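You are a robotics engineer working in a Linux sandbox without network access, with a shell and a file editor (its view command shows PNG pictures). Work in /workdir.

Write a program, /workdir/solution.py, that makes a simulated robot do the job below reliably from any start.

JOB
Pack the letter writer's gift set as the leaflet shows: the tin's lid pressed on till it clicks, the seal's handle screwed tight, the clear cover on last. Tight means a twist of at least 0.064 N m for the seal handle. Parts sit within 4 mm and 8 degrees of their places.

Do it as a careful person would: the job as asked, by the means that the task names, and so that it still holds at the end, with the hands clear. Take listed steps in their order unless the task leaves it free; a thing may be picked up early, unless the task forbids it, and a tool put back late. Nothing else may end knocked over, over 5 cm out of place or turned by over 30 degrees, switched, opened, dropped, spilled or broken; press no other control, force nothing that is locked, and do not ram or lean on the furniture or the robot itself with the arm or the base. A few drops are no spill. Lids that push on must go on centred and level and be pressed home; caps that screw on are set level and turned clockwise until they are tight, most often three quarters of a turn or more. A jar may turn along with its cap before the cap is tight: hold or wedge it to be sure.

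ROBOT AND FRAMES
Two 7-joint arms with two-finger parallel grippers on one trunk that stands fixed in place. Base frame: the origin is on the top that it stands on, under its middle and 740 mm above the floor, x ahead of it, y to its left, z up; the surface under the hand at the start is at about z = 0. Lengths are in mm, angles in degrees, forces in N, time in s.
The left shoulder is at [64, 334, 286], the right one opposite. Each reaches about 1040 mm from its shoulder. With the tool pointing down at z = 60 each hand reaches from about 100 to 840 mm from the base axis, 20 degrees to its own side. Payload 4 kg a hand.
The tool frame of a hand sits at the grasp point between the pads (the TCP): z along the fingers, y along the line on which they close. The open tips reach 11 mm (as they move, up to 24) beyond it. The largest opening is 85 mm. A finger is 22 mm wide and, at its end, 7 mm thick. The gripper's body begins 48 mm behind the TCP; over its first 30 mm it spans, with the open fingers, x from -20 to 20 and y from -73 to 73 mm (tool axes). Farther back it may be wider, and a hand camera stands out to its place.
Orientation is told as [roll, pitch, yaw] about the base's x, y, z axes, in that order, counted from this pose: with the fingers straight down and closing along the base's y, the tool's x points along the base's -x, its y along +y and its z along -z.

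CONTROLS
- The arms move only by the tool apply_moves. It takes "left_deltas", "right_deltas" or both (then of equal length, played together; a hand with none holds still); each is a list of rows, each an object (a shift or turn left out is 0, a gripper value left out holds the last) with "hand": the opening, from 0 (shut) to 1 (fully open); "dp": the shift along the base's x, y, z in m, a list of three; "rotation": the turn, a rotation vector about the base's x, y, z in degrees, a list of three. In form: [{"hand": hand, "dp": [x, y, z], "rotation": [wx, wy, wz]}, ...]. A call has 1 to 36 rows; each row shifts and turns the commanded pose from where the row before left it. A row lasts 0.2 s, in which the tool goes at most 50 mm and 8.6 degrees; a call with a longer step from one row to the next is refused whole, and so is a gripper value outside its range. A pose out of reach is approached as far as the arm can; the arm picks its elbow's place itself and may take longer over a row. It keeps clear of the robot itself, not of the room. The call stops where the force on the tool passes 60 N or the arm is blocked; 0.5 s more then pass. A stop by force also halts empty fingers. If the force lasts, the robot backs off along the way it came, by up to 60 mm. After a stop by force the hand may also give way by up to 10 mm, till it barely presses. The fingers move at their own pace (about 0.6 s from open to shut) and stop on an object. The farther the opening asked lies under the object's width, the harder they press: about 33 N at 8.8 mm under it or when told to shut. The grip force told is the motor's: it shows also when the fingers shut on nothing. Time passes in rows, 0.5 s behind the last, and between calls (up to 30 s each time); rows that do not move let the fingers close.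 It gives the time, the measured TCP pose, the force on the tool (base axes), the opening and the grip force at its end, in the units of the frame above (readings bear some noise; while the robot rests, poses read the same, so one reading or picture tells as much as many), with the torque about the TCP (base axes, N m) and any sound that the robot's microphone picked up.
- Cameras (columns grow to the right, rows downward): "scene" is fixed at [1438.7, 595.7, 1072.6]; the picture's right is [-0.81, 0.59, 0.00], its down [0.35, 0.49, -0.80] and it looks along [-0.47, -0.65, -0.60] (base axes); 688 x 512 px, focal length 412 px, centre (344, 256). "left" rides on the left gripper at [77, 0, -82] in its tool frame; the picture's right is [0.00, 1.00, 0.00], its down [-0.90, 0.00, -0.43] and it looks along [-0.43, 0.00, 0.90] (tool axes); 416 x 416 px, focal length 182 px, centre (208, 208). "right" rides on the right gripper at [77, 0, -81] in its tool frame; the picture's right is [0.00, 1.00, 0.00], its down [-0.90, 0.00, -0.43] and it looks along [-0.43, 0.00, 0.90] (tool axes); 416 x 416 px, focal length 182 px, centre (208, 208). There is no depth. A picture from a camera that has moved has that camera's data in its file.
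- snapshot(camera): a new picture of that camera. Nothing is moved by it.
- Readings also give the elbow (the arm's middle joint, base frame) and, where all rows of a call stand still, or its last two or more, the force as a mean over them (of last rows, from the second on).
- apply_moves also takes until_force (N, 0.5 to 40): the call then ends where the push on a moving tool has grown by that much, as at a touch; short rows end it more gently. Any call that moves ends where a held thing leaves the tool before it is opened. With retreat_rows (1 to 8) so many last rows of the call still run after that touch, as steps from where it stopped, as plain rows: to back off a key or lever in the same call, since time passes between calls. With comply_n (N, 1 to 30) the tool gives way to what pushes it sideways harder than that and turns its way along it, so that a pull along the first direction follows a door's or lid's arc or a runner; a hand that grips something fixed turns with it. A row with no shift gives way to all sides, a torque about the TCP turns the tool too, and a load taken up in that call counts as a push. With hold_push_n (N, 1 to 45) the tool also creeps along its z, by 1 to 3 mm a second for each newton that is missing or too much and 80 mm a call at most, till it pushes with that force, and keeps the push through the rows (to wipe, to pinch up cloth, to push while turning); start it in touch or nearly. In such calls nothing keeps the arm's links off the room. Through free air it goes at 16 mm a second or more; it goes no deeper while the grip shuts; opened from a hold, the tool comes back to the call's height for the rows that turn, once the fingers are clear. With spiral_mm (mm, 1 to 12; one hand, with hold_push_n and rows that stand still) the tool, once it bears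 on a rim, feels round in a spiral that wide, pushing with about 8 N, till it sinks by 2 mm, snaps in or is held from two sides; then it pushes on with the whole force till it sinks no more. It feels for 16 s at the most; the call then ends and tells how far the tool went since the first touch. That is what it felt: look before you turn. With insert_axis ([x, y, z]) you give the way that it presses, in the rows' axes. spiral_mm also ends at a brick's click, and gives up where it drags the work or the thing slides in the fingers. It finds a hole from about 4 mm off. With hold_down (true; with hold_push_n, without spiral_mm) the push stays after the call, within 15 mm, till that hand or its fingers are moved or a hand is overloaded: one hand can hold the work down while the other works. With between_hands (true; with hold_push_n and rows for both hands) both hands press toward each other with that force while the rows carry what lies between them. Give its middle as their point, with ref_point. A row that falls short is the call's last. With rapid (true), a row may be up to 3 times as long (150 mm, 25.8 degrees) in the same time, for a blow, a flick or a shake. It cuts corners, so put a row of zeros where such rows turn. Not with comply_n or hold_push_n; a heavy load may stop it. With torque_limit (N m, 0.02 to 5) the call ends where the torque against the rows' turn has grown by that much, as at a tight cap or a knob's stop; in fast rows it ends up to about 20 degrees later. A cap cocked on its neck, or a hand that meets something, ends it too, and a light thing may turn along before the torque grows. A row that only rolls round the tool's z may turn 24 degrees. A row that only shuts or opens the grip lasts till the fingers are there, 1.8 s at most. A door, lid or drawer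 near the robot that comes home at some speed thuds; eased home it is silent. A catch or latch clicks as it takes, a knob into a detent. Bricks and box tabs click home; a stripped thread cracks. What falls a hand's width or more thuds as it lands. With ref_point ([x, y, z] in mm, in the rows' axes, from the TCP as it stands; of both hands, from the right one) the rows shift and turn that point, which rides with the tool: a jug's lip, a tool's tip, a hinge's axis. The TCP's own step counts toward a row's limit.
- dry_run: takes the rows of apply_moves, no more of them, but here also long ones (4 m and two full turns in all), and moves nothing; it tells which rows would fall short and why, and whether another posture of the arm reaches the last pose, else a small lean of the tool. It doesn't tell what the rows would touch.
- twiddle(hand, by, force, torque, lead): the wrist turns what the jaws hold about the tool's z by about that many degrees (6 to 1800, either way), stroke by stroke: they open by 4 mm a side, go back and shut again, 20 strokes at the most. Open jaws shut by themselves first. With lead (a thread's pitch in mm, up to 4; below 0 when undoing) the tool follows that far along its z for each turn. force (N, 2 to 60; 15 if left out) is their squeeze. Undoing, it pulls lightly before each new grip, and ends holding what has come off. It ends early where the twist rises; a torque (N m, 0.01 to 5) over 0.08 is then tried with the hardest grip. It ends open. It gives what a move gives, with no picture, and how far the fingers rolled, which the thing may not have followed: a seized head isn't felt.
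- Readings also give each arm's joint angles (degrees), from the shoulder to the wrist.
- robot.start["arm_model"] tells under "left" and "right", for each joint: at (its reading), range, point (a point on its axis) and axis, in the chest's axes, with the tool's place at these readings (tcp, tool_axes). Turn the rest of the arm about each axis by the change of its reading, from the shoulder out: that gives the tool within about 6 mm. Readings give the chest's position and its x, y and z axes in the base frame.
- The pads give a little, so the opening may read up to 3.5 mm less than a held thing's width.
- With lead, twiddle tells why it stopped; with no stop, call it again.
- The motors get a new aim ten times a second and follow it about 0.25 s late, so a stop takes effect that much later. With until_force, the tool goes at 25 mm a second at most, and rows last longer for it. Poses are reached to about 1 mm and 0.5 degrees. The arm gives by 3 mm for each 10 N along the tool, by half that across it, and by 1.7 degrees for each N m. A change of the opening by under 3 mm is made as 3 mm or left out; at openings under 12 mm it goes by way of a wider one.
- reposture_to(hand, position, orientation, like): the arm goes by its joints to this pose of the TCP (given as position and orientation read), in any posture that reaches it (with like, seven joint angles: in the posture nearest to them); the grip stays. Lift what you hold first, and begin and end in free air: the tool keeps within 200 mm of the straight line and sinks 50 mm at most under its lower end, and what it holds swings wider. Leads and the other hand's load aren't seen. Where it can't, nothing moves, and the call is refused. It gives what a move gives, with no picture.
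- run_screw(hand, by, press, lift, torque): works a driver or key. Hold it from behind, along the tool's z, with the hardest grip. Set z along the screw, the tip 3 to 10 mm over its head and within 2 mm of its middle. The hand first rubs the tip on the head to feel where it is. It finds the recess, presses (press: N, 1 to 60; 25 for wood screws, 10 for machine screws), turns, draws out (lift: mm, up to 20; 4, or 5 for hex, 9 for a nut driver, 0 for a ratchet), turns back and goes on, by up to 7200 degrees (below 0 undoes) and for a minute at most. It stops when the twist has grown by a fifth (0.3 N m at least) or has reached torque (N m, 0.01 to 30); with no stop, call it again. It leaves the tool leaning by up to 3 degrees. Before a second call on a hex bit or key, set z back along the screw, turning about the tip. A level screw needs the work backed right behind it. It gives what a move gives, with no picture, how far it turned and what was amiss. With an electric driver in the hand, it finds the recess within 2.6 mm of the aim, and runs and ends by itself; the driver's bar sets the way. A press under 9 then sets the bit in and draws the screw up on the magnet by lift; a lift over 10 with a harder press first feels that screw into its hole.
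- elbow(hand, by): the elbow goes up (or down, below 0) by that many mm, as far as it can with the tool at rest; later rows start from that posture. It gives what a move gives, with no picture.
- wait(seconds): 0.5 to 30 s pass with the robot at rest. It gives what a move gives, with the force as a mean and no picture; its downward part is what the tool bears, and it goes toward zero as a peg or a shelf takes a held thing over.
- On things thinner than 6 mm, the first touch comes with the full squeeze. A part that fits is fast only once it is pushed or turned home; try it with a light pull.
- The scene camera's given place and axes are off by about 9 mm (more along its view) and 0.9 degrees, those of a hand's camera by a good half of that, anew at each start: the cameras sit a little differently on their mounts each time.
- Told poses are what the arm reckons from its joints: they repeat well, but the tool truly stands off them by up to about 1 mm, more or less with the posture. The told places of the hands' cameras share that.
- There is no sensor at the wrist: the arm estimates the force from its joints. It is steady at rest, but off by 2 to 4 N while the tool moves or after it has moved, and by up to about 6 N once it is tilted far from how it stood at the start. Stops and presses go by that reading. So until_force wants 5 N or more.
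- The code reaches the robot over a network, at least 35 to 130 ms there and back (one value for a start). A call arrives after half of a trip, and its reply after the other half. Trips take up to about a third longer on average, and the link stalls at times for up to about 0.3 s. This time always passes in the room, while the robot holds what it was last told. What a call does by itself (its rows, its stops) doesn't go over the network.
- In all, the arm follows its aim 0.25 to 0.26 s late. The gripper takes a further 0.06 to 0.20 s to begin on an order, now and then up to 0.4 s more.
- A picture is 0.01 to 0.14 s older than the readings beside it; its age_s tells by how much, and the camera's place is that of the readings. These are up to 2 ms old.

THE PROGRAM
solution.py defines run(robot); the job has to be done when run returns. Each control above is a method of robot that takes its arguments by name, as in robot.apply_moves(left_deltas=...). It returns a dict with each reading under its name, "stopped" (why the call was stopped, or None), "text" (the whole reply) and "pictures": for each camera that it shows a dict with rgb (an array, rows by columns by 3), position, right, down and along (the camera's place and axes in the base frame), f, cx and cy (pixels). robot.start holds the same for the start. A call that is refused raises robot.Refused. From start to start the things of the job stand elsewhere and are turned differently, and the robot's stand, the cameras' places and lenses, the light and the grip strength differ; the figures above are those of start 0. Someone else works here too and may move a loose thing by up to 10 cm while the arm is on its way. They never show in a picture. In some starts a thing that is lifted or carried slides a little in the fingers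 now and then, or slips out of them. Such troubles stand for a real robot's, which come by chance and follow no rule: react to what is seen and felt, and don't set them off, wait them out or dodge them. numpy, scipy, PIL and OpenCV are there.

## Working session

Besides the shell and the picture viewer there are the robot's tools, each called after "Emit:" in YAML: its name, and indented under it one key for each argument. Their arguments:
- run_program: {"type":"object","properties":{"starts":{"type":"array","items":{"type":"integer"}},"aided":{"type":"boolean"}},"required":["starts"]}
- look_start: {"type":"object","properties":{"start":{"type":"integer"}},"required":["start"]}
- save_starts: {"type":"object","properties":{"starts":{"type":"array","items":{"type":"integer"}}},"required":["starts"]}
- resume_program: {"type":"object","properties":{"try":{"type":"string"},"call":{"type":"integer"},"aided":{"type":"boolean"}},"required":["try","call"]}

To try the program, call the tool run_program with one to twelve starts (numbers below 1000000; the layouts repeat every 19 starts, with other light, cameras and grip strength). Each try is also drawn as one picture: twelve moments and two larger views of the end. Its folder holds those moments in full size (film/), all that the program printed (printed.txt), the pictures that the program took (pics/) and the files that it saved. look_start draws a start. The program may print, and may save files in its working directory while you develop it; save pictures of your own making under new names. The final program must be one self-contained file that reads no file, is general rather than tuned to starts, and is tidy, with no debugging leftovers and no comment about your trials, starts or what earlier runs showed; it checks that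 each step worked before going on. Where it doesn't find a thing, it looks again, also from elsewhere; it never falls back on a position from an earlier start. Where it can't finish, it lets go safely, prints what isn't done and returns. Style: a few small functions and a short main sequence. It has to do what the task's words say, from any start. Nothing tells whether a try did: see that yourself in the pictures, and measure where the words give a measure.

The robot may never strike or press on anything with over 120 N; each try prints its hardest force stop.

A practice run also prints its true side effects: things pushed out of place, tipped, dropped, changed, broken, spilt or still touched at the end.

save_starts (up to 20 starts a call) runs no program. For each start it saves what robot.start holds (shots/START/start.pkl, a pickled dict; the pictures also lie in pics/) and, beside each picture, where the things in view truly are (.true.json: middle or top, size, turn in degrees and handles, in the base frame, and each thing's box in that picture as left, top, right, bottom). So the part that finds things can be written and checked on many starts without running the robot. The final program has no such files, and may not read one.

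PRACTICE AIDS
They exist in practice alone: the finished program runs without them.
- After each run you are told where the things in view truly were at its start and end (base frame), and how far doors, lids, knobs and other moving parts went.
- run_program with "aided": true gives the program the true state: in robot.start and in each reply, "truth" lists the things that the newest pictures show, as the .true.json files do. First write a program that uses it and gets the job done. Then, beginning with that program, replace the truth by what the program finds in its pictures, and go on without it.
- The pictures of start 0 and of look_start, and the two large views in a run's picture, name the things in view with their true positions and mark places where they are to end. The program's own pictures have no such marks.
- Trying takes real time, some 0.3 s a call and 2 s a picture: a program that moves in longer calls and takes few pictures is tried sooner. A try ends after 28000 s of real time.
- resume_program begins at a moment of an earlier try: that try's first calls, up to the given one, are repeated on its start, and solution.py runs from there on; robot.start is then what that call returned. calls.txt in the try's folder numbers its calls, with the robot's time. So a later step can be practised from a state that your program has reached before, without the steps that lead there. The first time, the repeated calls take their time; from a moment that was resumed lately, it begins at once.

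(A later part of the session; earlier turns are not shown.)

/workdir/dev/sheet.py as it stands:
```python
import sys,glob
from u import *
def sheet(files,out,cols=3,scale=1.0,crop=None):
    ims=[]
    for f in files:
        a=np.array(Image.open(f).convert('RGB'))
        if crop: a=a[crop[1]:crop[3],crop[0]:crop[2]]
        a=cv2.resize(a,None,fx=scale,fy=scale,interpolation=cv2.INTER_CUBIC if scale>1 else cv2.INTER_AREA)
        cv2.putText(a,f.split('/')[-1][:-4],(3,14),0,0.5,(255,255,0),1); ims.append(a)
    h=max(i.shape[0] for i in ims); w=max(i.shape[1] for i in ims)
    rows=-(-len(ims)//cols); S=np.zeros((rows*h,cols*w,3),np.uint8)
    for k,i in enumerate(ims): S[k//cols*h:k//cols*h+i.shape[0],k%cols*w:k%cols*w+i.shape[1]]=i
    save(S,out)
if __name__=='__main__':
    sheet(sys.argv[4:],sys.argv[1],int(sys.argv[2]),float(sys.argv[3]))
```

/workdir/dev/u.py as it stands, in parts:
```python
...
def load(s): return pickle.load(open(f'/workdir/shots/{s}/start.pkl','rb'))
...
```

```bash
cd /workdir; sed -n '450,560p' runs/008_start0/log.txt | grep -v snap | cut -c1-330; ls runs/008_start0
```

```text
   TRUTH trouble tin lid [376.0, 89.0, 33.0] 149.0 0 [28.0, 38.0]
#285 [410|624] apply left n=1  p=[375.5, 88.6, 68.7] o=[0.2, -0.1, 59.1] F=[-1.8, -1.0, 0.0] op=40.0 g=0.2 q=[17, 36, -29, 113, 28, 37, 57] 
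#286 [411|625] apply left n=2  p=[376.2, 88.5, 151.7] o=[0.0, -0.1, 59.1] F=[-1.0, -0.4, -0.2] op=40.0 g=0.0 q=[12, 28, -35, 108, 21, 50, 63] 
   TRUTH trouble tin lid [376.0, 89.0, 33.0] 149.0 0 [28.0, 38.0]
#288 [412|626] apply right n=1  p=[399.4, -399.8, 319.5] o=[0.0, -0.2, -90.0] F=[0.6, 1.1, 1.3] op=49.9 g=0.1 q=[-12, 6, 0, 98, 0, 76, 102] 
#289 [413|627] apply right n=1  p=[399.4, -399.8, 319.5] o=[0.0, -0.2, -90.0] F=[0.7, 1.2, 1.3] op=49.9 g=0.1 q=[-12, 6, 0, 98, 0, 76, 102] 
   dry left_ every row is in reach 0.3
   dry left_ every row is in reach 0.3
#290 [415|630] apply left n=4  p=[377.3, 166.2, 95.6] o=[0.1, 0.1, 88.8] F=[-1.3, -0.2, -0.4] op=52.1 g=0.0 q=[9, 28, -24, 120, 19, 36, 45] 
   TRUTH look tin lid [376.0, 89.0, 33.0] 149.0 0 [28.0, 38.0]
#292 [416|632] apply left n=3  p=[375.6, 88.6, 69.3] o=[0.2, 0.0, 88.7] F=[-1.0, -0.7, 0.9] op=52.1 g=0.0 q=[22, 35, -22, 114, 21, 36, 34] 
#294 [418|635] apply left n=5 {'until_force': 7.0} p=[376.1, 89.2, 53.1] o=[0.1, 0.0, 88.8] F=[-0.1, -0.4, 0.2] op=52.1 g=0.1 q=[23, 36, -20, 114, 22, 33, 33] 
#295 [419|638] apply left n=1  p=[376.0, 89.3, 53.0] o=[0.1, 0.0, 89.1] F=[-0.1, -0.2, 0.5] op=39.1 g=25.7 q=[23, 36, -20, 114, 22, 33, 33] 
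   TRUTH grasp tin lid [376.0, 89.0, 33.0] 149.0 0 [28.0, 38.0]
#297 [420|642] apply left n=3  p=[376.0, 85.9, 74.1] o=[0.1, -0.1, 90.0] F=[-1.7, 0.2, 0.2] op=39.1 g=26.2 q=[22, 34, -22, 113, 20, 37, 33] 
   TRUTH above tin lid [376.0, 86.0, 54.0] 150.0 0 [49.0, 59.0]
   trayfit 80 [0.46 1.68] -0.37
#299 [421|644] apply left n=1  p=[377.4, 88.4, 64.0] o=[0.1, -0.1, 89.7] F=[-1.4, -0.3, 0.8] op=39.1 g=25.9 q=[22, 35, -21, 114, 21, 35, 33] 
#300 [423|650] apply left n=5 {'until_force': 7.0} p=[377.8, 88.7, 52.8] o=[0.1, -0.1, 89.5] F=[-1.4, -0.2, 1.4] op=39.1 g=25.9 q=[23, 37, -20, 114, 22, 33, 32] stopped in row 5 (left hand): the force on the tool changed by as much as was asked; the commanded pose now lies on the row's line, as far along as the tool got
   TRUTH down 0 short 1.8 tin lid [378.0, 88.0, 33.0] 149.0 0 [28.0, 38.0]
#302 [424|653] apply left n=1  p=[377.3, 87.9, 52.9] o=[0.1, -0.1, 89.5] F=[-1.0, -0.2, 0.7] op=46.5 g=0.1 q=[23, 37, -20, 114, 22, 33, 32] 
   TRUTH open tin lid [378.0, 88.0, 33.0] 149.0 0 [28.0, 38.0]
#304 [425|654] apply left n=2  p=[377.2, 87.3, 82.5] o=[0.1, 0.0, 89.6] F=[-0.9, -1.1, -0.9] op=46.5 g=0.0 q=[21, 33, -23, 113, 20, 38, 34] 
#305 [426|656] apply left n=1  p=[377.2, 88.0, 82.6] o=[0.1, 0.0, 89.5] F=[-0.9, -1.0, -0.4] op=0.0 g=26.6 q=[21, 33, -23, 113, 20, 38, 34] 
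#306 [427|657] apply left n=1  p=[376.6, 87.7, 67.2] o=[0.1, -0.1, 89.5] F=[-1.1, 0.1, 1.1] op=0.0 g=26.1 q=[22, 35, -21, 114, 21, 35, 33] 
#307 [429|660] apply left n=4 {'until_force': 7.0} p=[376.8, 87.3, 62.0] o=[0.1, 0.0, 89.5] F=[-1.6, 0.4, 1.9] op=0.0 g=22.9 q=[22, 36, -21, 114, 22, 34, 33] stopped in row 4 (left hand): the force on the tool changed by as much as was asked; the commanded pose now lies on the row's line, as far along as the tool got
   TRUTH touch tin lid [378.0, 88.0, 33.0] 149.0 0 [28.0, 38.0]
#309 [430|664] apply left n=2  p=[377.0, 87.2, 61.8] o=[0.0, 0.0, 89.6] F=[-2.1, 0.7, 5.3] op=0.0 g=22.8 q=[22, 36, -21, 114, 22, 34, 33] 
#310 [431|666] apply left n=2  p=[377.2, 87.1, 61.6] o=[0.0, 0.0, 89.6] F=[-3.3, 1.5, 10.0] op=0.0 g=22.6 q=[22, 36, -21, 114, 22, 34, 32] 
#311 [432|669] apply left n=2  p=[377.1, 87.0, 61.5] o=[-0.1, 0.0, 89.6] F=[-3.1, 1.4, 14.1] op=0.0 g=22.9 q=[23, 36, -21, 114, 22, 34, 32] 
#312 [433|671] apply left n=2  p=[377.2, 86.7, 61.3] o=[-0.2, 0.0, 89.6] F=[-4.0, 2.1, 18.8] op=0.0 g=22.8 q=[23, 36, -21, 114, 22, 34, 32] 
#313 [434|674] apply left n=2  p=[377.4, 86.6, 61.3] o=[-0.1, 0.1, 89.6] F=[-5.1, 1.4, 21.0] op=0.0 g=22.8 q=[22, 36, -21, 114, 22, 34, 32] 
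#314 [434|676] apply left n=2  p=[377.5, 86.4, 61.1] o=[-0.1, 0.1, 89.6] F=[-6.3, 2.0, 25.6] op=0.0 g=22.9 q=[23, 36, -21, 114, 22, 34, 32] 
#315 [436|678] apply left n=2  p=[377.6, 86.4, 61.0] o=[-0.2, 0.1, 89.6] F=[-7.2, 2.9, 30.3] op=0.0 g=22.8 q=[23, 36, -21, 114, 22, 34, 32] 
#316 [436|681] apply left n=2  p=[377.7, 86.3, 61.0] o=[-0.2, 0.0, 89.6] F=[-8.0, 3.5, 34.9] op=0.0 g=23.2 q=[23, 36, -21, 114, 22, 34, 32] 
#317 [437|682] apply left n=1  p=[376.4, 88.9, 67.8] o=[0.2, -0.1, 90.1] F=[-1.1, 0.0, -0.2] op=0.0 g=26.2 q=[22, 35, -21, 114, 21, 36, 33] 
TROUBLE the left hand did not get there: None
   TRUTH trouble tin lid [377.0, 89.0, 33.0] 149.0 0 [28.0, 38.0]
#319 [438|685] apply left n=1  p=[376.6, 88.8, 68.0] o=[0.2, -0.1, 90.1] F=[-1.2, -0.1, -0.2] op=40.0 g=0.0 q=[22, 35, -21, 114, 21, 36, 33] 
#320 [439|687] apply left n=2  p=[376.7, 88.8, 150.3] o=[0.1, -0.1, 90.1] F=[-0.3, -0.9, -0.6] op=40.0 g=0.0 q=[18, 26, -27, 108, 15, 49, 38] 
   TRUTH trouble tin lid [377.0, 89.0, 33.0] 149.0 0 [28.0, 38.0]
#322 [440|688] apply right n=1  p=[399.4, -399.7, 319.4] o=[0.0, -0.2, -90.0] F=[0.6, 1.4, 1.1] op=60.1 g=0.0 q=[-12, 6, 0, 98, 0, 76, 102] 
#323 [441|689] apply right n=1  p=[399.5, -399.7, 319.4] o=[0.0, -0.2, -90.0] F=[0.7, 1.3, 1.1] op=60.1 g=0.0 q=[-12, 6, 0, 98, 0, 76, 102] 
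   dry left_ every row is in reach 0.3
   dry left_ every row is in reach 0.4
#324 [443|692] apply left n=2  p=[378.0, 166.1, 95.2] o=[-0.1, 0.2, 88.8] F=[-1.0, 0.9, 1.7] op=52.1 g=0.0 q=[9, 28, -24, 120, 19, 36, 45] 
   TRUTH look tin lid [377.0, 89.0, 33.0] 149.0 0 [28.0, 38.0]
#326 [444|694] apply left n=3  p=[376.8, 88.9, 68.8] o=[-0.1, -0.1, 88.8] F=[0.3, -0.4, 1.1] op=52.1 g=0.0 q=[22, 35, -21, 114, 21, 35, 34] 
#328 [446|697] apply left n=5 {'until_force': 7.0} p=[376.6, 88.9, 52.5] o=[-0.1, -0.1, 88.7] F=[-0.8, -0.3, 1.0] op=52.1 g=0.0 q=[23, 36, -20, 114, 22, 33, 33] 
#329 [446|700] apply left n=1  p=[376.9, 88.9, 52.8] o=[-0.2, 0.0, 88.7] F=[-0.6, -0.8, 1.1] op=39.1 g=26.2 q=[23, 36, -20, 114, 22, 33, 33] 
   TRUTH grasp tin lid [377.0, 89.0, 33.0] 148.0 0 [28.0, 38.0]
#331 [448|706] apply left n=3  p=[375.8, 85.5, 73.3] o=[-0.1, -0.2, 89.5] F=[-0.9, -0.6, 0.4] op=39.1 g=25.8 q=[22, 34, -22, 113, 21, 36, 33] 
   TRUTH above tin lid [376.0, 86.0, 54.0] 149.0 0 [49.0, 59.0]
   trayfit 69 [0.55 1.38] -0.28
#333 [449|709] apply left n=1  p=[376.5, 87.1, 64.2] o=[-0.1, -0.1, 89.6] F=[-0.3, -0.6, 0.8] op=39.1 g=25.6 q=[23, 35, -21, 114, 22, 35, 32] 
#334 [450|714] apply left n=5 {'until_force': 7.0} p=[377.3, 87.8, 52.9] o=[-0.1, -0.2, 89.6] F=[-1.0, -0.3, 1.1] op=39.1 g=25.4 q=[23, 37, -20, 114, 22, 33, 32] stopped in row 5 (left hand): the force on the tool changed by as much as was asked; the commanded pose now lies on the row's line, as far along as the tool got
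   TRUTH down 0 short 2.1 tin lid [377.0, 88.0, 33.0] 149.0 0 [28.0, 38.0]
#336 [451|717] apply left n=1  p=[377.2, 87.8, 52.8] o=[-0.5, 0.1, 89.6] F=[-0.5, -0.5, 0.0] op=45.9 g=0.0 q=[23, 36, -20, 115, 23, 32, 32] 
   TRUTH open tin lid [377.0, 88.0, 33.0] 149.0 0 [28.0, 38.0]
#338 [452|719] apply left n=2  p=[376.6, 87.8, 82.7] o=[-0.5, 0.1, 89.6] F=[-0.9, -1.1, -0.6] op=45.9 g=0.1 q=[22, 33, -22, 113, 20, 37, 34] 
#339 [454|722] apply left n=1  p=[377.0, 87.7, 82.6] o=[-0.3, 0.0, 89.2] F=[-1.0, -1.5, -0.2] op=0.0 g=26.7 q=[21, 33, -22, 113, 20, 37, 34] 
#340 [454|723] apply left n=1  p=[377.2, 87.0, 66.9] o=[0.0, 0.4, 89.2] F=[-0.4, -0.8, 0.7] op=0.0 g=26.2 q=[22, 35, -22, 114, 21, 35, 33] 
#341 [456|729] apply left n=4 {'until_force': 7.0} p=[377.0, 86.9, 62.0] o=[-0.1, 0.2, 89.1] F=[-0.9, -0.9, 1.7] op=0.0 g=23.0 q=[22, 36, -21, 114, 22, 34, 33] stopped in row 4 (left hand): the force on the tool changed by as much as was asked; the commanded pose now lies on the row's line, as far along as the tool got
   TRUTH touch tin lid [377.0, 88.0, 33.0] 149.0 0 [28.0, 38.0]
#343 [457|734] apply left n=2  p=[377.0, 87.0, 61.8] o=[-0.1, 0.2, 89.1] F=[-1.1, -0.4, 5.3] op=0.0 g=23.3 q=[22, 36, -21, 114, 22, 34, 33] 
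#344 [458|736] apply left n=2  p=[377.0, 87.0, 61.6] o=[-0.3, 0.3, 89.1] F=[-0.9, -0.8, 9.3] op=0.0 g=23.5 q=[22, 36, -21, 114, 22, 34, 33] 
#345 [459|739] apply left n=2  p=[377.1, 87.0, 61.3] o=[-0.3, 0.3, 89.1] F=[-1.5, -0.3, 13.8] op=0.0 g=23.3 q=[22, 36, -21, 114, 22, 34, 33] 
#346 [460|741] apply left n=2  p=[377.4, 86.8, 61.2] o=[-0.4, 0.2, 89.1] F=[-2.5, 0.4, 18.2] op=0.0 g=22.8 q=[22, 36, -21, 114, 22, 34, 33] 
#347 [461|744] apply left n=2  p=[377.8, 86.5, 61.2] o=[-0.4, 0.2, 89.1] F=[-2.6, 1.0, 20.6] op=0.0 g=23.0 q=[22, 36, -21, 114, 22, 34, 33] 
#348 [462|746] apply left n=2  p=[378.1, 86.3, 61.1] o=[-0.5, 0.3, 89.1] F=[-2.6, 0.3, 24.5] op=0.0 g=22.8 q=[23, 36, -21, 114, 22, 34, 32] 
#349 [462|748] apply left n=2  p=[378.2, 86.1, 61.0] o=[-0.5, 0.3, 89.1] F=[-3.8, 1.5, 29.2] op=0.0 g=22.5 q=[23, 36, -21, 114, 22, 34, 32] 
#350 [463|750] apply left n=2  p=[378.3, 86.0, 61.0] o=[-0.6, 0.2, 89.1] F=[-4.6, 2.2, 34.0] op=0.0 g=23.2 q=[23, 36, -21, 114, 22, 34, 32] 
#351 [464|751] apply left n=1  p=[375.5, 88.4, 68.3] o=[0.1, -0.3, 89.2] F=[-0.8, 0.1, -0.1] op=0.0 g=26.6 q=[22, 35, -22, 114, 21, 36, 33] 
TROUBLE the left hand did not get there: None
   TRUTH trouble tin lid [376.0, 89.0, 33.0] 149.0 0 [28.0, 38.0]
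#353 [465|754] apply left n=1  p=[375.4, 88.1, 68.1] o=[0.4, -0.1, 89.4] F=[-1.0, 0.4, -0.3] op=40.0 g=0.1 q=[22, 35, -22, 114, 21, 36, 33] 
#354 [466|755] apply left n=2  p=[375.1, 88.5, 150.4] o=[0.2, 0.0, 89.5] F=[-0.9, 0.5, -0.1] op=40.0 g=0.0 q=[17, 26, -27, 108, 15, 49, 38] 
   TRUTH trouble tin lid [376.0, 89.0, 33.0] 149.0 0 [28.0, 38.0]
#356 [468|757] apply right n=1  p=[399.4, -399.7, 319.3] o=[0.0, -0.2, -90.0] F=[0.3, 1.1, 1.0] op=70.1 g=0.1 q=[-12, 6, 0, 98, 0, 76, 102] 
#357 [468|758] apply right n=1  p=[399.5, -399.7, 319.3] o=[0.0, -0.2, -90.0] F=[0.4, 1.0, 1.2] op=70.1 g=0.0 q=[-12, 6, 0, 98, 0, 76, 102] 
   dry left_ every row is in reach 0.3
   dry left_ every row is in reach 0.4
#358 [470|761] apply left n=2  p=[377.3, 166.2, 94.7] o=[0.4, 0.1, 89.5] F=[-1.7, 0.5, 0.6] op=52.1 g=0.0 q=[9, 28, -24, 120, 19, 36, 45] 
   TRUTH look tin lid [376.0, 89.0, 33.0] 149.0 0 [28.0, 38.0]
#360 [471|763] apply left n=3  p=[376.1, 88.7, 68.1] o=[0.3, -0.1, 88.9] F=[-0.6, -0.5, 0.2] op=52.1 g=0.0 q=[22, 35, -22, 113, 21, 36, 34] 
#362 [472|766] apply left n=4 {'until_force': 7.0} p=[375.7, 88.9, 52.1] o=[0.3, 0.0, 88.9] F=[-0.3, -1.3, 0.6] op=52.1 g=0.0 q=[23, 37, -20, 114, 22, 33, 33] 
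#363 [474|768] apply left n=1  p=[375.9, 88.9, 53.2] o=[0.3, 0.0, 88.9] F=[-0.5, -0.9, 0.6] op=39.1 g=25.7 q=[23, 37, -20, 114, 22, 33, 33] 
   TRUTH grasp tin lid [376.0, 89.0, 33.0] 149.0 0 [28.0, 38.0]
calls.txt
film
film.png
log.txt
meta.pkl
pics
printed.txt
solution.py
```

View /workdir/runs/008_start0/film.png

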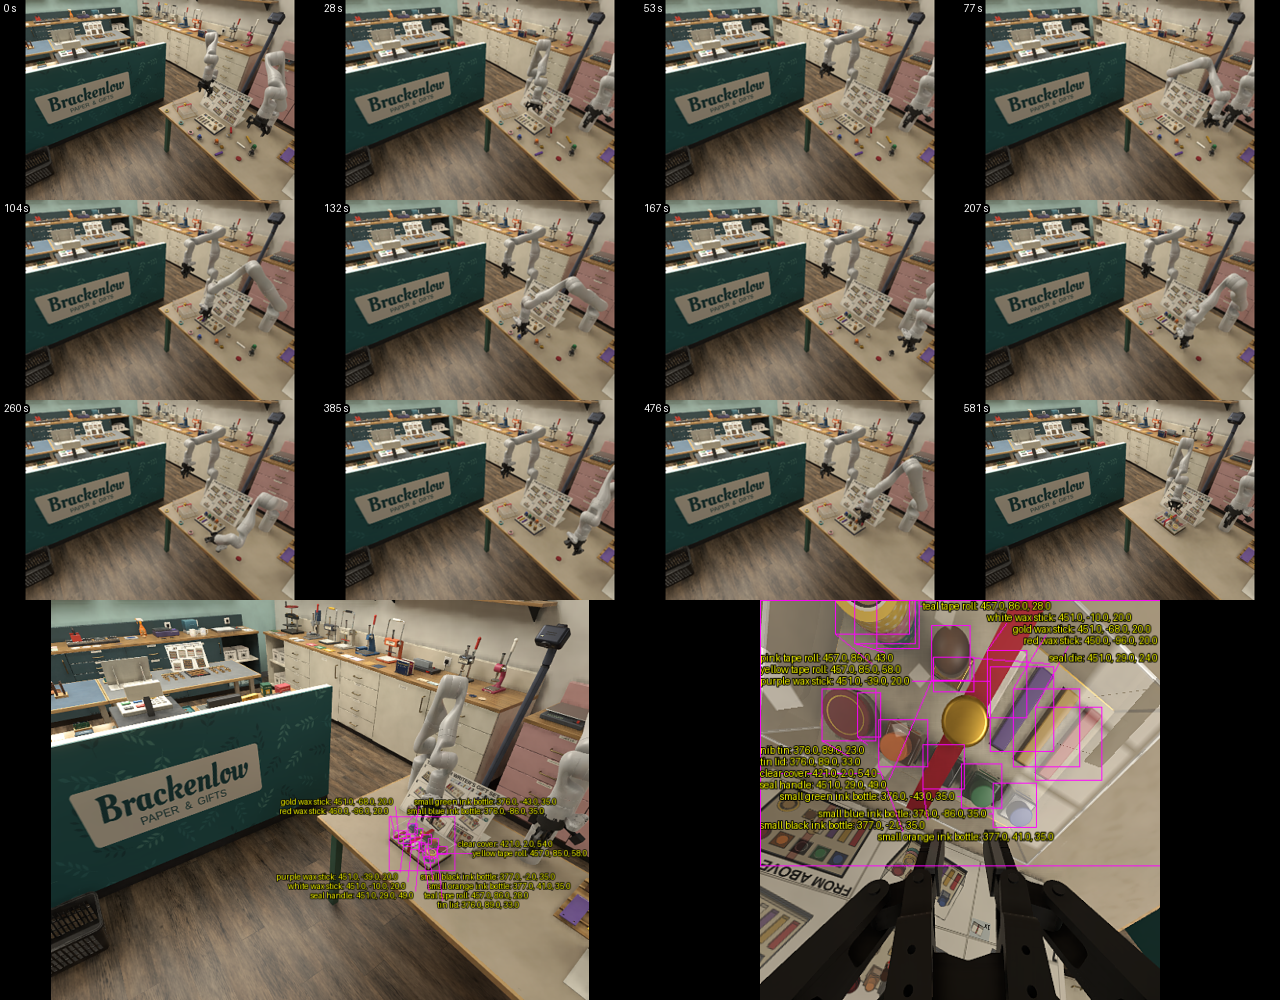

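```bash
cd /workdir; sed -n '560,760p' runs/008_start0/log.txt | grep -v -E "snap|dry" | tail -75 | cut -c1-230; tail -30 runs/008_start0/printed.txt | cut -c1-400; python3 -c "
import pickle
m=pickle.load(open('runs/008_start0/meta.pkl','rb'))
print([(i,x['tag']) for i,x in enumerate(m)][:22]); print(m[20]['truth']['seal handle']); print(m[20]['pic'])"
```

```text
#390 [495|818] apply right n=1  p=[399.4, -399.6, 319.3] o=[0.0, -0.2, -89.9] F=[-0.3, 1.0, 1.2] op=80.0 g=0.0 q=[-12, 6, 0, 98, 0, 76, 102] 
#391 [496|819] apply right n=1  p=[399.4, -399.6, 319.2] o=[0.0, -0.2, -89.9] F=[-0.3, 1.0, 1.3] op=80.0 g=0.1 q=[-12, 6, 0, 98, 0, 76, 102] 
===== teal tape roll
#392 [502|826] apply left n=23  p=[400.0, 399.8, 319.6] o=[0.0, 0.2, -89.9] F=[-0.4, -0.2, -0.5] op=40.0 g=0.0 q=[-1, 6, 12, 98, -1, 76, -77] 
#393 [505|829] apply right n=8  p=[603.1, -225.6, 95.2] o=[-0.1, -0.1, -116.0] F=[-1.5, 1.5, 1.2] op=53.9 g=0.1 q=[11, 45, 0, 80, 0, 55, 53] 
   TRUTH look teal tape roll [637.0, -156.0, 8.0] 34.0 0 [0.0, 15.0]
#395 [506|832] apply right n=3  p=[636.4, -155.4, 45.5] o=[-0.1, -0.2, -115.9] F=[-1.5, 0.4, 2.1] op=53.9 g=0.1 q=[17, 54, 0, 70, 0, 56, 47] 
#397 [509|836] apply right n=6 {'until_force': 7.0} p=[637.1, -156.1, 24.6] o=[-0.1, -0.1, -115.9] F=[-2.6, -1.7, 3.5] op=53.9 g=0.0 q=[17, 56, 1, 70, -1, 54, 48] 
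#398 [510|839] apply right n=1  p=[637.1, -156.1, 24.6] o=[-0.1, -0.1, -115.9] F=[-2.6, -1.5, 3.6] op=41.9 g=26.5 q=[17, 56, 1, 70, -1, 54, 48] 
   TRUTH grasp teal tape roll [637.0, -156.0, 8.0] 34.0 0 [0.0, 15.0]
#400 [513|847] apply right n=11  p=[456.0, 84.3, 101.6] o=[-0.1, -0.1, -119.8] F=[-0.2, -0.2, 2.3] op=41.9 g=26.4 q=[47, 46, 2, 75, -2, 59, 16] 
   TRUTH above teal tape roll [455.0, 84.0, 84.0] 30.0 0 [77.0, 92.0]
   trayfit 92 [1.29 1.57] -0.48
#402 [514|850] apply right n=1  p=[457.7, 84.9, 90.9] o=[0.0, -0.1, -120.4] F=[-2.0, 0.2, 3.2] op=41.9 g=25.8 q=[47, 48, 2, 75, -2, 58, 15] 
#403 [517|858] apply right n=13 {'until_force': 7.0} p=[457.9, 85.6, 44.5] o=[-0.1, -0.1, -120.3] F=[-2.2, -1.3, 5.7] op=41.9 g=25.9 q=[47, 51, 2, 77, -2, 52, 15] 
   TRUTH down 0 short -0.1 teal tape roll [457.0, 86.0, 28.0] 30.0 0 [20.0, 35.0]
#405 [519|863] apply right n=1  p=[457.8, 85.6, 44.5] o=[-0.1, -0.1, -120.4] F=[-0.4, -0.7, 1.9] op=48.0 g=0.1 q=[47, 51, 2, 77, -2, 52, 15] 
   TRUTH open teal tape roll [457.0, 86.0, 28.0] 30.0 0 [20.0, 35.0]
#407 [520|865] apply right n=2  p=[457.5, 84.8, 71.4] o=[0.0, -0.1, -120.4] F=[-2.4, 0.0, 0.1] op=48.0 g=0.1 q=[47, 49, 2, 76, -2, 55, 15] 
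#408 [522|869] apply right n=3  p=[419.7, 19.8, 119.8] o=[0.0, -0.1, -120.3] F=[-1.8, 1.6, 1.9] op=48.0 g=0.0 q=[45, 37, 2, 91, -1, 52, 16] 
   TRUTH check teal tape roll [457.0, 86.0, 28.0] 30.0 0 [20.0, 35.0]
===== pink tape roll
#410 [526|876] apply right n=5  p=[591.0, -69.7, 95.5] o=[-0.1, 0.1, -136.8] F=[-3.1, 0.5, 3.2] op=53.9 g=0.0 q=[28, 49, 5, 71, -4, 60, 20] 
   TRUTH look pink tape roll [648.0, -18.0, 8.0] 13.0 0 [0.0, 15.0]
#412 [527|879] apply right n=3  p=[649.7, -16.8, 48.2] o=[-0.1, 0.2, -137.3] F=[-1.0, 1.0, 2.5] op=53.9 g=0.0 q=[30, 63, 5, 49, -5, 68, 17] 
#414 [530|883] apply right n=6 {'until_force': 7.0} p=[647.4, -18.7, 24.5] o=[-0.1, 0.0, -137.3] F=[-0.8, 1.3, 3.7] op=53.9 g=0.0 q=[30, 64, 7, 51, -7, 65, 18] 
#415 [531|886] apply right n=1  p=[648.1, -19.1, 24.7] o=[-0.1, 0.0, -137.3] F=[-1.4, 1.8, 4.4] op=41.9 g=26.0 q=[30, 64, 7, 50, -7, 65, 18] 
   TRUTH grasp pink tape roll [648.0, -18.0, 8.0] 13.0 0 [0.0, 15.0]
#417 [534|892] apply right n=7  p=[455.9, 82.4, 99.6] o=[0.0, 0.0, -120.7] F=[-2.2, -0.4, 1.9] op=41.9 g=26.3 q=[47, 46, 2, 76, -2, 58, 15] 
   TRUTH above pink tape roll [456.0, 84.0, 83.0] 30.0 0 [75.0, 90.0]
   trayfit 91 [1.19 1.35] -0.44
#419 [535|896] apply right n=1  p=[457.3, 84.2, 91.0] o=[0.0, 0.1, -120.7] F=[-1.8, -0.2, -0.1] op=41.9 g=26.1 q=[47, 47, 2, 76, -2, 57, 15] 
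#420 [538|905] apply right n=9 {'until_force': 7.0} p=[457.0, 83.7, 59.8] o=[0.0, 0.1, -120.7] F=[-0.5, 2.5, 4.6] op=41.9 g=26.0 q=[47, 50, 2, 77, -2, 53, 15] stopped in row 9 (right hand): the force on the tool changed by as much
   TRUTH down 0 short 0.1 pink tape roll [457.0, 85.0, 43.0] 30.0 0 [35.0, 50.0]
#422 [539|908] apply right n=1  p=[457.0, 83.7, 59.6] o=[0.0, 0.1, -120.7] F=[-0.5, 2.7, 4.1] op=48.0 g=0.2 q=[47, 50, 2, 77, -2, 53, 15] 
   TRUTH open pink tape roll [457.0, 85.0, 43.0] 30.0 0 [35.0, 50.0]
#424 [540|910] apply right n=2  p=[457.2, 83.8, 90.3] o=[0.0, 0.1, -120.7] F=[-2.0, 0.4, 1.0] op=48.0 g=0.0 q=[47, 47, 2, 76, -2, 57, 14] 
#425 [541|912] apply right n=3  p=[418.3, 18.4, 119.7] o=[0.0, 0.2, -120.7] F=[-2.3, 1.9, 0.9] op=48.0 g=0.0 q=[45, 37, 1, 91, -1, 52, 16] 
   TRUTH check pink tape roll [457.0, 85.0, 43.0] 30.0 0 [35.0, 50.0]
===== yellow tape roll
#427 [546|921] apply right n=10  p=[570.1, -398.4, 134.6] o=[-0.1, 0.1, -155.9] F=[-1.3, 0.9, 1.3] op=53.9 g=0.2 q=[-1, 37, 11, 87, -8, 56, 38] 
   TRUTH look yellow tape roll [640.0, -367.0, 8.0] -36.0 0 [0.0, 15.0]
#429 [547|923] apply right n=3  p=[641.4, -365.5, 46.7] o=[-0.2, -0.1, -155.9] F=[0.6, 1.4, 2.8] op=53.9 g=0.0 q=[2, 52, 11, 75, -11, 54, 36] 
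#431 [550|927] apply right n=6 {'until_force': 7.0} p=[639.5, -367.8, 25.4] o=[-0.2, -0.1, -156.0] F=[-2.5, 0.6, 1.9] op=53.9 g=0.2 q=[2, 54, 11, 76, -11, 51, 36] 
#432 [551|929] apply right n=1  p=[639.5, -367.8, 25.4] o=[-0.2, -0.1, -156.0] F=[-2.6, 0.5, 2.1] op=41.9 g=25.9 q=[2, 54, 11, 76, -11, 51, 36] 
   TRUTH grasp yellow tape roll [640.0, -367.0, 8.0] -36.0 0 [0.0, 15.0]
#434 [555|938] apply right n=15  p=[455.1, 82.8, 102.5] o=[-0.4, -0.4, -150.1] F=[-2.1, 1.8, 0.8] op=41.9 g=26.3 q=[51, 46, 9, 75, -8, 59, -10] 
   TRUTH above yellow tape roll [455.0, 84.0, 84.0] -30.0 0 [77.0, 92.0]
   trayfit 156 [1.27 1.76] -0.59
#436 [556|940] apply right n=1  p=[456.7, 84.5, 92.0] o=[-0.4, -0.5, -150.6] F=[-4.4, 2.2, 1.7] op=41.9 g=26.3 q=[51, 48, 9, 75, -8, 58, -11] 
#437 [557|945] apply right n=5 {'until_force': 7.0} p=[457.5, 84.5, 75.7] o=[-0.1, 0.2, -150.6] F=[0.9, 0.7, 2.9] op=41.9 g=25.8 q=[51, 48, 9, 77, -8, 55, -11] stopped in row 5 (right hand): the force on the tool changed by as muc
   TRUTH down 0 short 0.3 yellow tape roll [457.0, 85.0, 58.0] -31.0 0 [50.0, 65.0]
#439 [558|948] apply right n=1  p=[457.5, 84.5, 75.5] o=[-0.1, 0.2, -150.6] F=[1.2, 0.9, 2.0] op=48.0 g=0.0 q=[51, 48, 9, 77, -8, 55, -11] 
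   TRUTH open yellow tape roll [457.0, 85.0, 58.0] -31.0 0 [50.0, 65.0]
#441 [559|950] apply right n=2  p=[457.6, 84.0, 105.4] o=[-0.1, 0.2, -150.6] F=[-2.4, 3.1, 1.8] op=48.0 g=0.1 q=[51, 46, 9, 75, -8, 59, -11] 
#442 [561|953] apply right n=2  p=[390.4, 47.1, 119.6] o=[-0.1, 0.0, -150.7] F=[-1.3, 1.1, 2.3] op=48.0 g=0.1 q=[54, 37, 9, 91, -7, 52, -14] 
   TRUTH check yellow tape roll [457.0, 85.0, 58.0] -31.0 0 [50.0, 65.0]
===== clear cover
#444 [564|958] apply right n=8  p=[411.5, -298.8, 134.9] o=[0.0, -0.2, -163.1] F=[-3.2, 0.1, 1.7] op=34.1 g=0.1 q=[17, 20, 15, 119, -8, 42, 20] 
   TRUTH look clear cover [485.0, -276.0, 46.0] 77.0 0 [0.0, 91.0]
#446 [564|960] apply right n=2  p=[485.8, -275.7, 123.0] o=[0.1, -0.3, -163.1] F=[-1.4, 0.6, 2.8] op=34.1 g=0.1 q=[17, 30, 14, 105, -9, 46, 19] 
#448 [566|963] apply right n=7 {'until_force': 7.0} p=[484.8, -275.7, 96.6] o=[0.0, -0.1, -163.1] F=[-2.7, -0.4, 4.5] op=34.1 g=0.1 q=[16, 32, 13, 107, -10, 42, 19] 
#449 [568|966] apply right n=1  p=[484.7, -275.5, 96.4] o=[0.0, -0.2, -163.1] F=[-4.1, 1.4, 3.6] op=25.7 g=32.5 q=[16, 32, 13, 107, -10, 42, 19] 
   TRUTH grasp clear cover [485.0, -275.0, 46.0] 77.0 0 [0.0, 91.0]
#451 [571|974] apply right n=8  p=[421.3, -0.6, 183.3] o=[0.0, -0.2, -150.1] F=[-0.3, 1.4, 0.8] op=25.7 g=32.4 q=[47, 31, 8, 89, -5, 61, -8] 
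   TRUTH above clear cover [421.0, 0.0, 133.0] 89.0 0 [87.0, 178.0]
   trayfit 206 [0.99 1.21] -0.53
#453 [572|978] apply right n=1  p=[421.1, 1.0, 174.3] o=[0.0, -0.3, -150.7] F=[-1.2, 0.2, -1.8] op=25.7 g=32.5 q=[48, 32, 9, 89, -6, 60, -8] 
#454 [577|991] apply right n=19 {'until_force': 7.0} p=[421.6, 1.3, 104.3] o=[0.0, -0.2, -150.7] F=[-1.1, 0.3, 2.4] op=25.7 g=32.7 q=[48, 37, 8, 94, -7, 49, -7] stopped in row 19 (right hand): the force on the tool changed by as m
   TRUTH down 0 short -4.1 clear cover [421.0, 2.0, 54.0] 89.0 0 [8.0, 99.0]
#456 [578|996] apply right n=1  p=[421.6, 1.3, 104.3] o=[0.0, -0.2, -150.7] F=[-1.1, 0.2, 2.2] op=28.5 g=0.0 q=[48, 37, 8, 94, -7, 49, -7] 
   TRUTH open clear cover [421.0, 2.0, 54.0] 89.0 0 [8.0, 99.0]
#458 [580|999] apply right n=2  p=[422.0, 1.7, 134.8] o=[0.0, -0.2, -150.7] F=[-3.3, -1.0, 1.3] op=28.5 g=0.1 q=[48, 35, 8, 92, -6, 54, -8] 
#459 [581|1002] apply right n=3  p=[353.9, -37.1, 120.3] o=[-0.1, 0.0, -150.7] F=[-2.4, 0.2, 3.7] op=28.5 g=0.1 q=[50, 28, 8, 108, -5, 44, -10] 
   TRUTH check clear cover [421.0, 2.0, 54.0] 89.0 0 [8.0, 99.0]
[(0, 'cal'), (1, 'cal'), (2, 'cal'), (3, 'cal'), (4, 'cal'), (5, 'cal'), (6, 'cal'), (7, 'cal'), (8, 'survey'), (9, 'survey'), (10, 'survey'), (11, 'survey'), (12, 'survey'), (13, 'look red wax stick'), (14, 'pre red wax stick'), (15, 'grasp red wax stick'), (16, 'above red wax stick'), (17, 'down red wax stick'), (18, 'open red wax stick'), (19, 'check red wax stick'), (20, 'look gold wax stick'), (21, 'pre gold wax stick')]
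{'name': 'seal handle', 'centre': [548.0, -12.0, 12.0], 'size': [24.0, 24.0, 41.0], 'yaw': -15.0, 'tilt': 84, 'foot_top_z': [-2.0, 26.0]}
{'position': array([302.2, 320.7, 176.1]), 'right': array([ 0.8202, -0.5722,  0.0014]), 'down': array([-0.5166, -0.7396,  0.4315]), 'along': array([-0.2458, -0.3546, -0.9021]), 'f': 182.1, 'cx': 208.0, 'cy': 208.0, 'age_s': 0.051}
```

```bash
cd /workdir/dev; ls ../runs/008_start0/pics/*.png | head -24 | xargs -n1 basename | tr '\n' ' '; python3 - <<'E'
import glob,pickle
from sheet import sheet
f=sorted(x for x in glob.glob('/workdir/runs/008_start0/pics/*.png') if '/000_' not in x)
m=pickle.load(open('/workdir/runs/008_start0/meta.pkl','rb')); print(len(f),len(m))
sheet([f[i] for i in (8,9,10,11,12,0)],'/workdir/pics/a.png',3,1.5,(0,0,416,300))
k=[i for i,x in enumerate(m) if x['tag'].startswith('look')]
print([(i,m[i]['tag']) for i in k])
E
```

```text
000_left.png 000_right.png 000_scene.png 005_left.png 008_left.png 011_left.png 015_left.png 020_right.png 023_right.png 027_right.png 030_right.png 033_right.png 037_right.png 042_left.png 045_left.png 049_left.png 055_right.png 058_right.png 061_right.png 064_right.png 067_right.png 069_right.png 074_right.png 079_right.png 169 169
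[(13, 'look red wax stick'), (20, 'look gold wax stick'), (27, 'look purple wax stick'), (34, 'look white wax stick'), (41, 'look blue ink bottle'), (48, 'look green ink bottle'), (55, 'look black ink bottle'), (62, 'look orange ink bottle'), (69, 'look seal die'), (76, 'look nib tin'), (81, 'look nib tin'), (88, 'look seal handle'), (95, 'look seal handle'), (105, 'look tin lid'), (114, 'look tin lid'), (123, 'look tin lid'), (132, 'look tin lid'), (141, 'look teal tape roll'), (148, 'look pink tape roll'), (155, 'look yellow tape roll'), (162, 'look clear cover')]
```

View /workdir/pics/a.png

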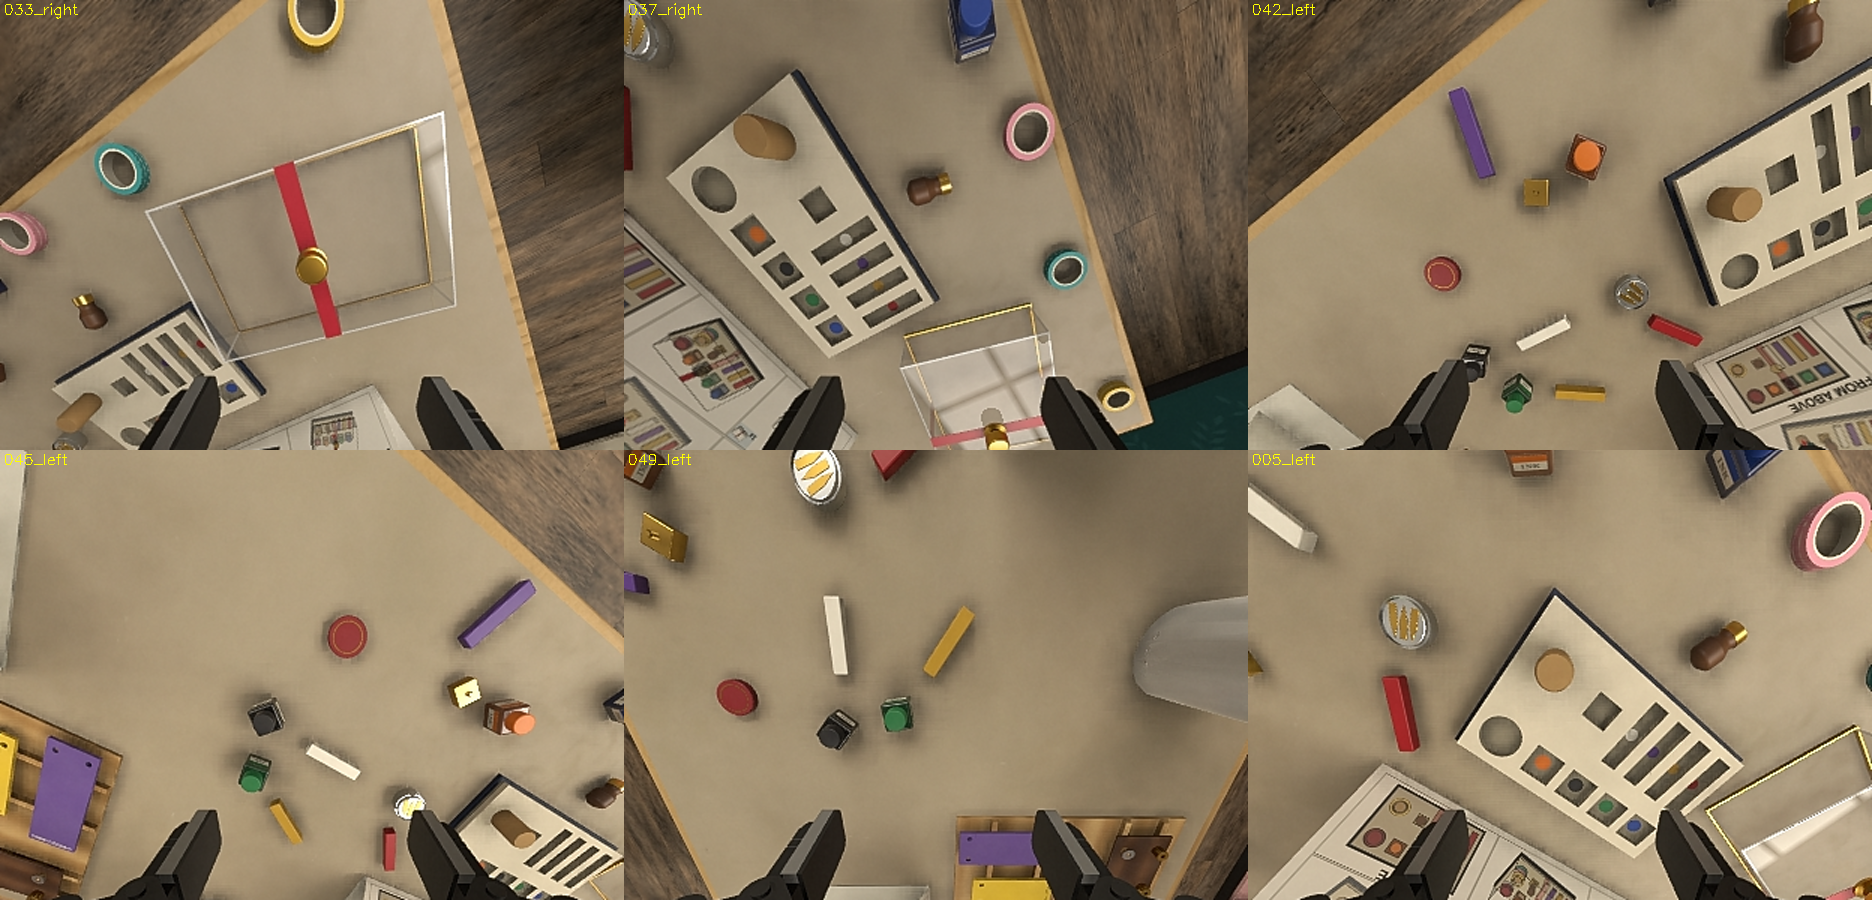

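```bash
cd /workdir/dev; python3 - <<'E'
import glob,pickle
from sheet import sheet
f=sorted(x for x in glob.glob('/workdir/runs/008_start0/pics/*.png') if '/000_' not in x)
m=pickle.load(open('/workdir/runs/008_start0/meta.pkl','rb'))
sheet([f[i] for i in (13,20,27,34,41,48,55,62,69,76,88,95,105,141,148,155)],'/workdir/pics/a.png',6,2.4,(148,65,268,185))
k=[i for i,x in enumerate(m) if x['tag'].startswith('above')]
print([(i,m[i]['tag']) for i in k])
sheet([f[i] for i in k if m[i]['tag'] not in('above purple wax stick','above green ink bottle','above pink tape roll','above gold wax stick') and not 110<i<140],'/workdir/pics/b.png',5,1.7,(108,110,308,320))
E
```

```text
[(16, 'above red wax stick'), (23, 'above gold wax stick'), (30, 'above purple wax stick'), (37, 'above white wax stick'), (44, 'above blue ink bottle'), (51, 'above green ink bottle'), (58, 'above black ink bottle'), (65, 'above orange ink bottle'), (72, 'above seal die'), (84, 'above nib tin'), (91, 'above seal handle'), (98, 'above seal handle'), (108, 'above tin lid'), (117, 'above tin lid'), (126, 'above tin lid'), (135, 'above tin lid'), (144, 'above teal tape roll'), (151, 'above pink tape roll'), (158, 'above yellow tape roll'), (165, 'above clear cover')]
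```

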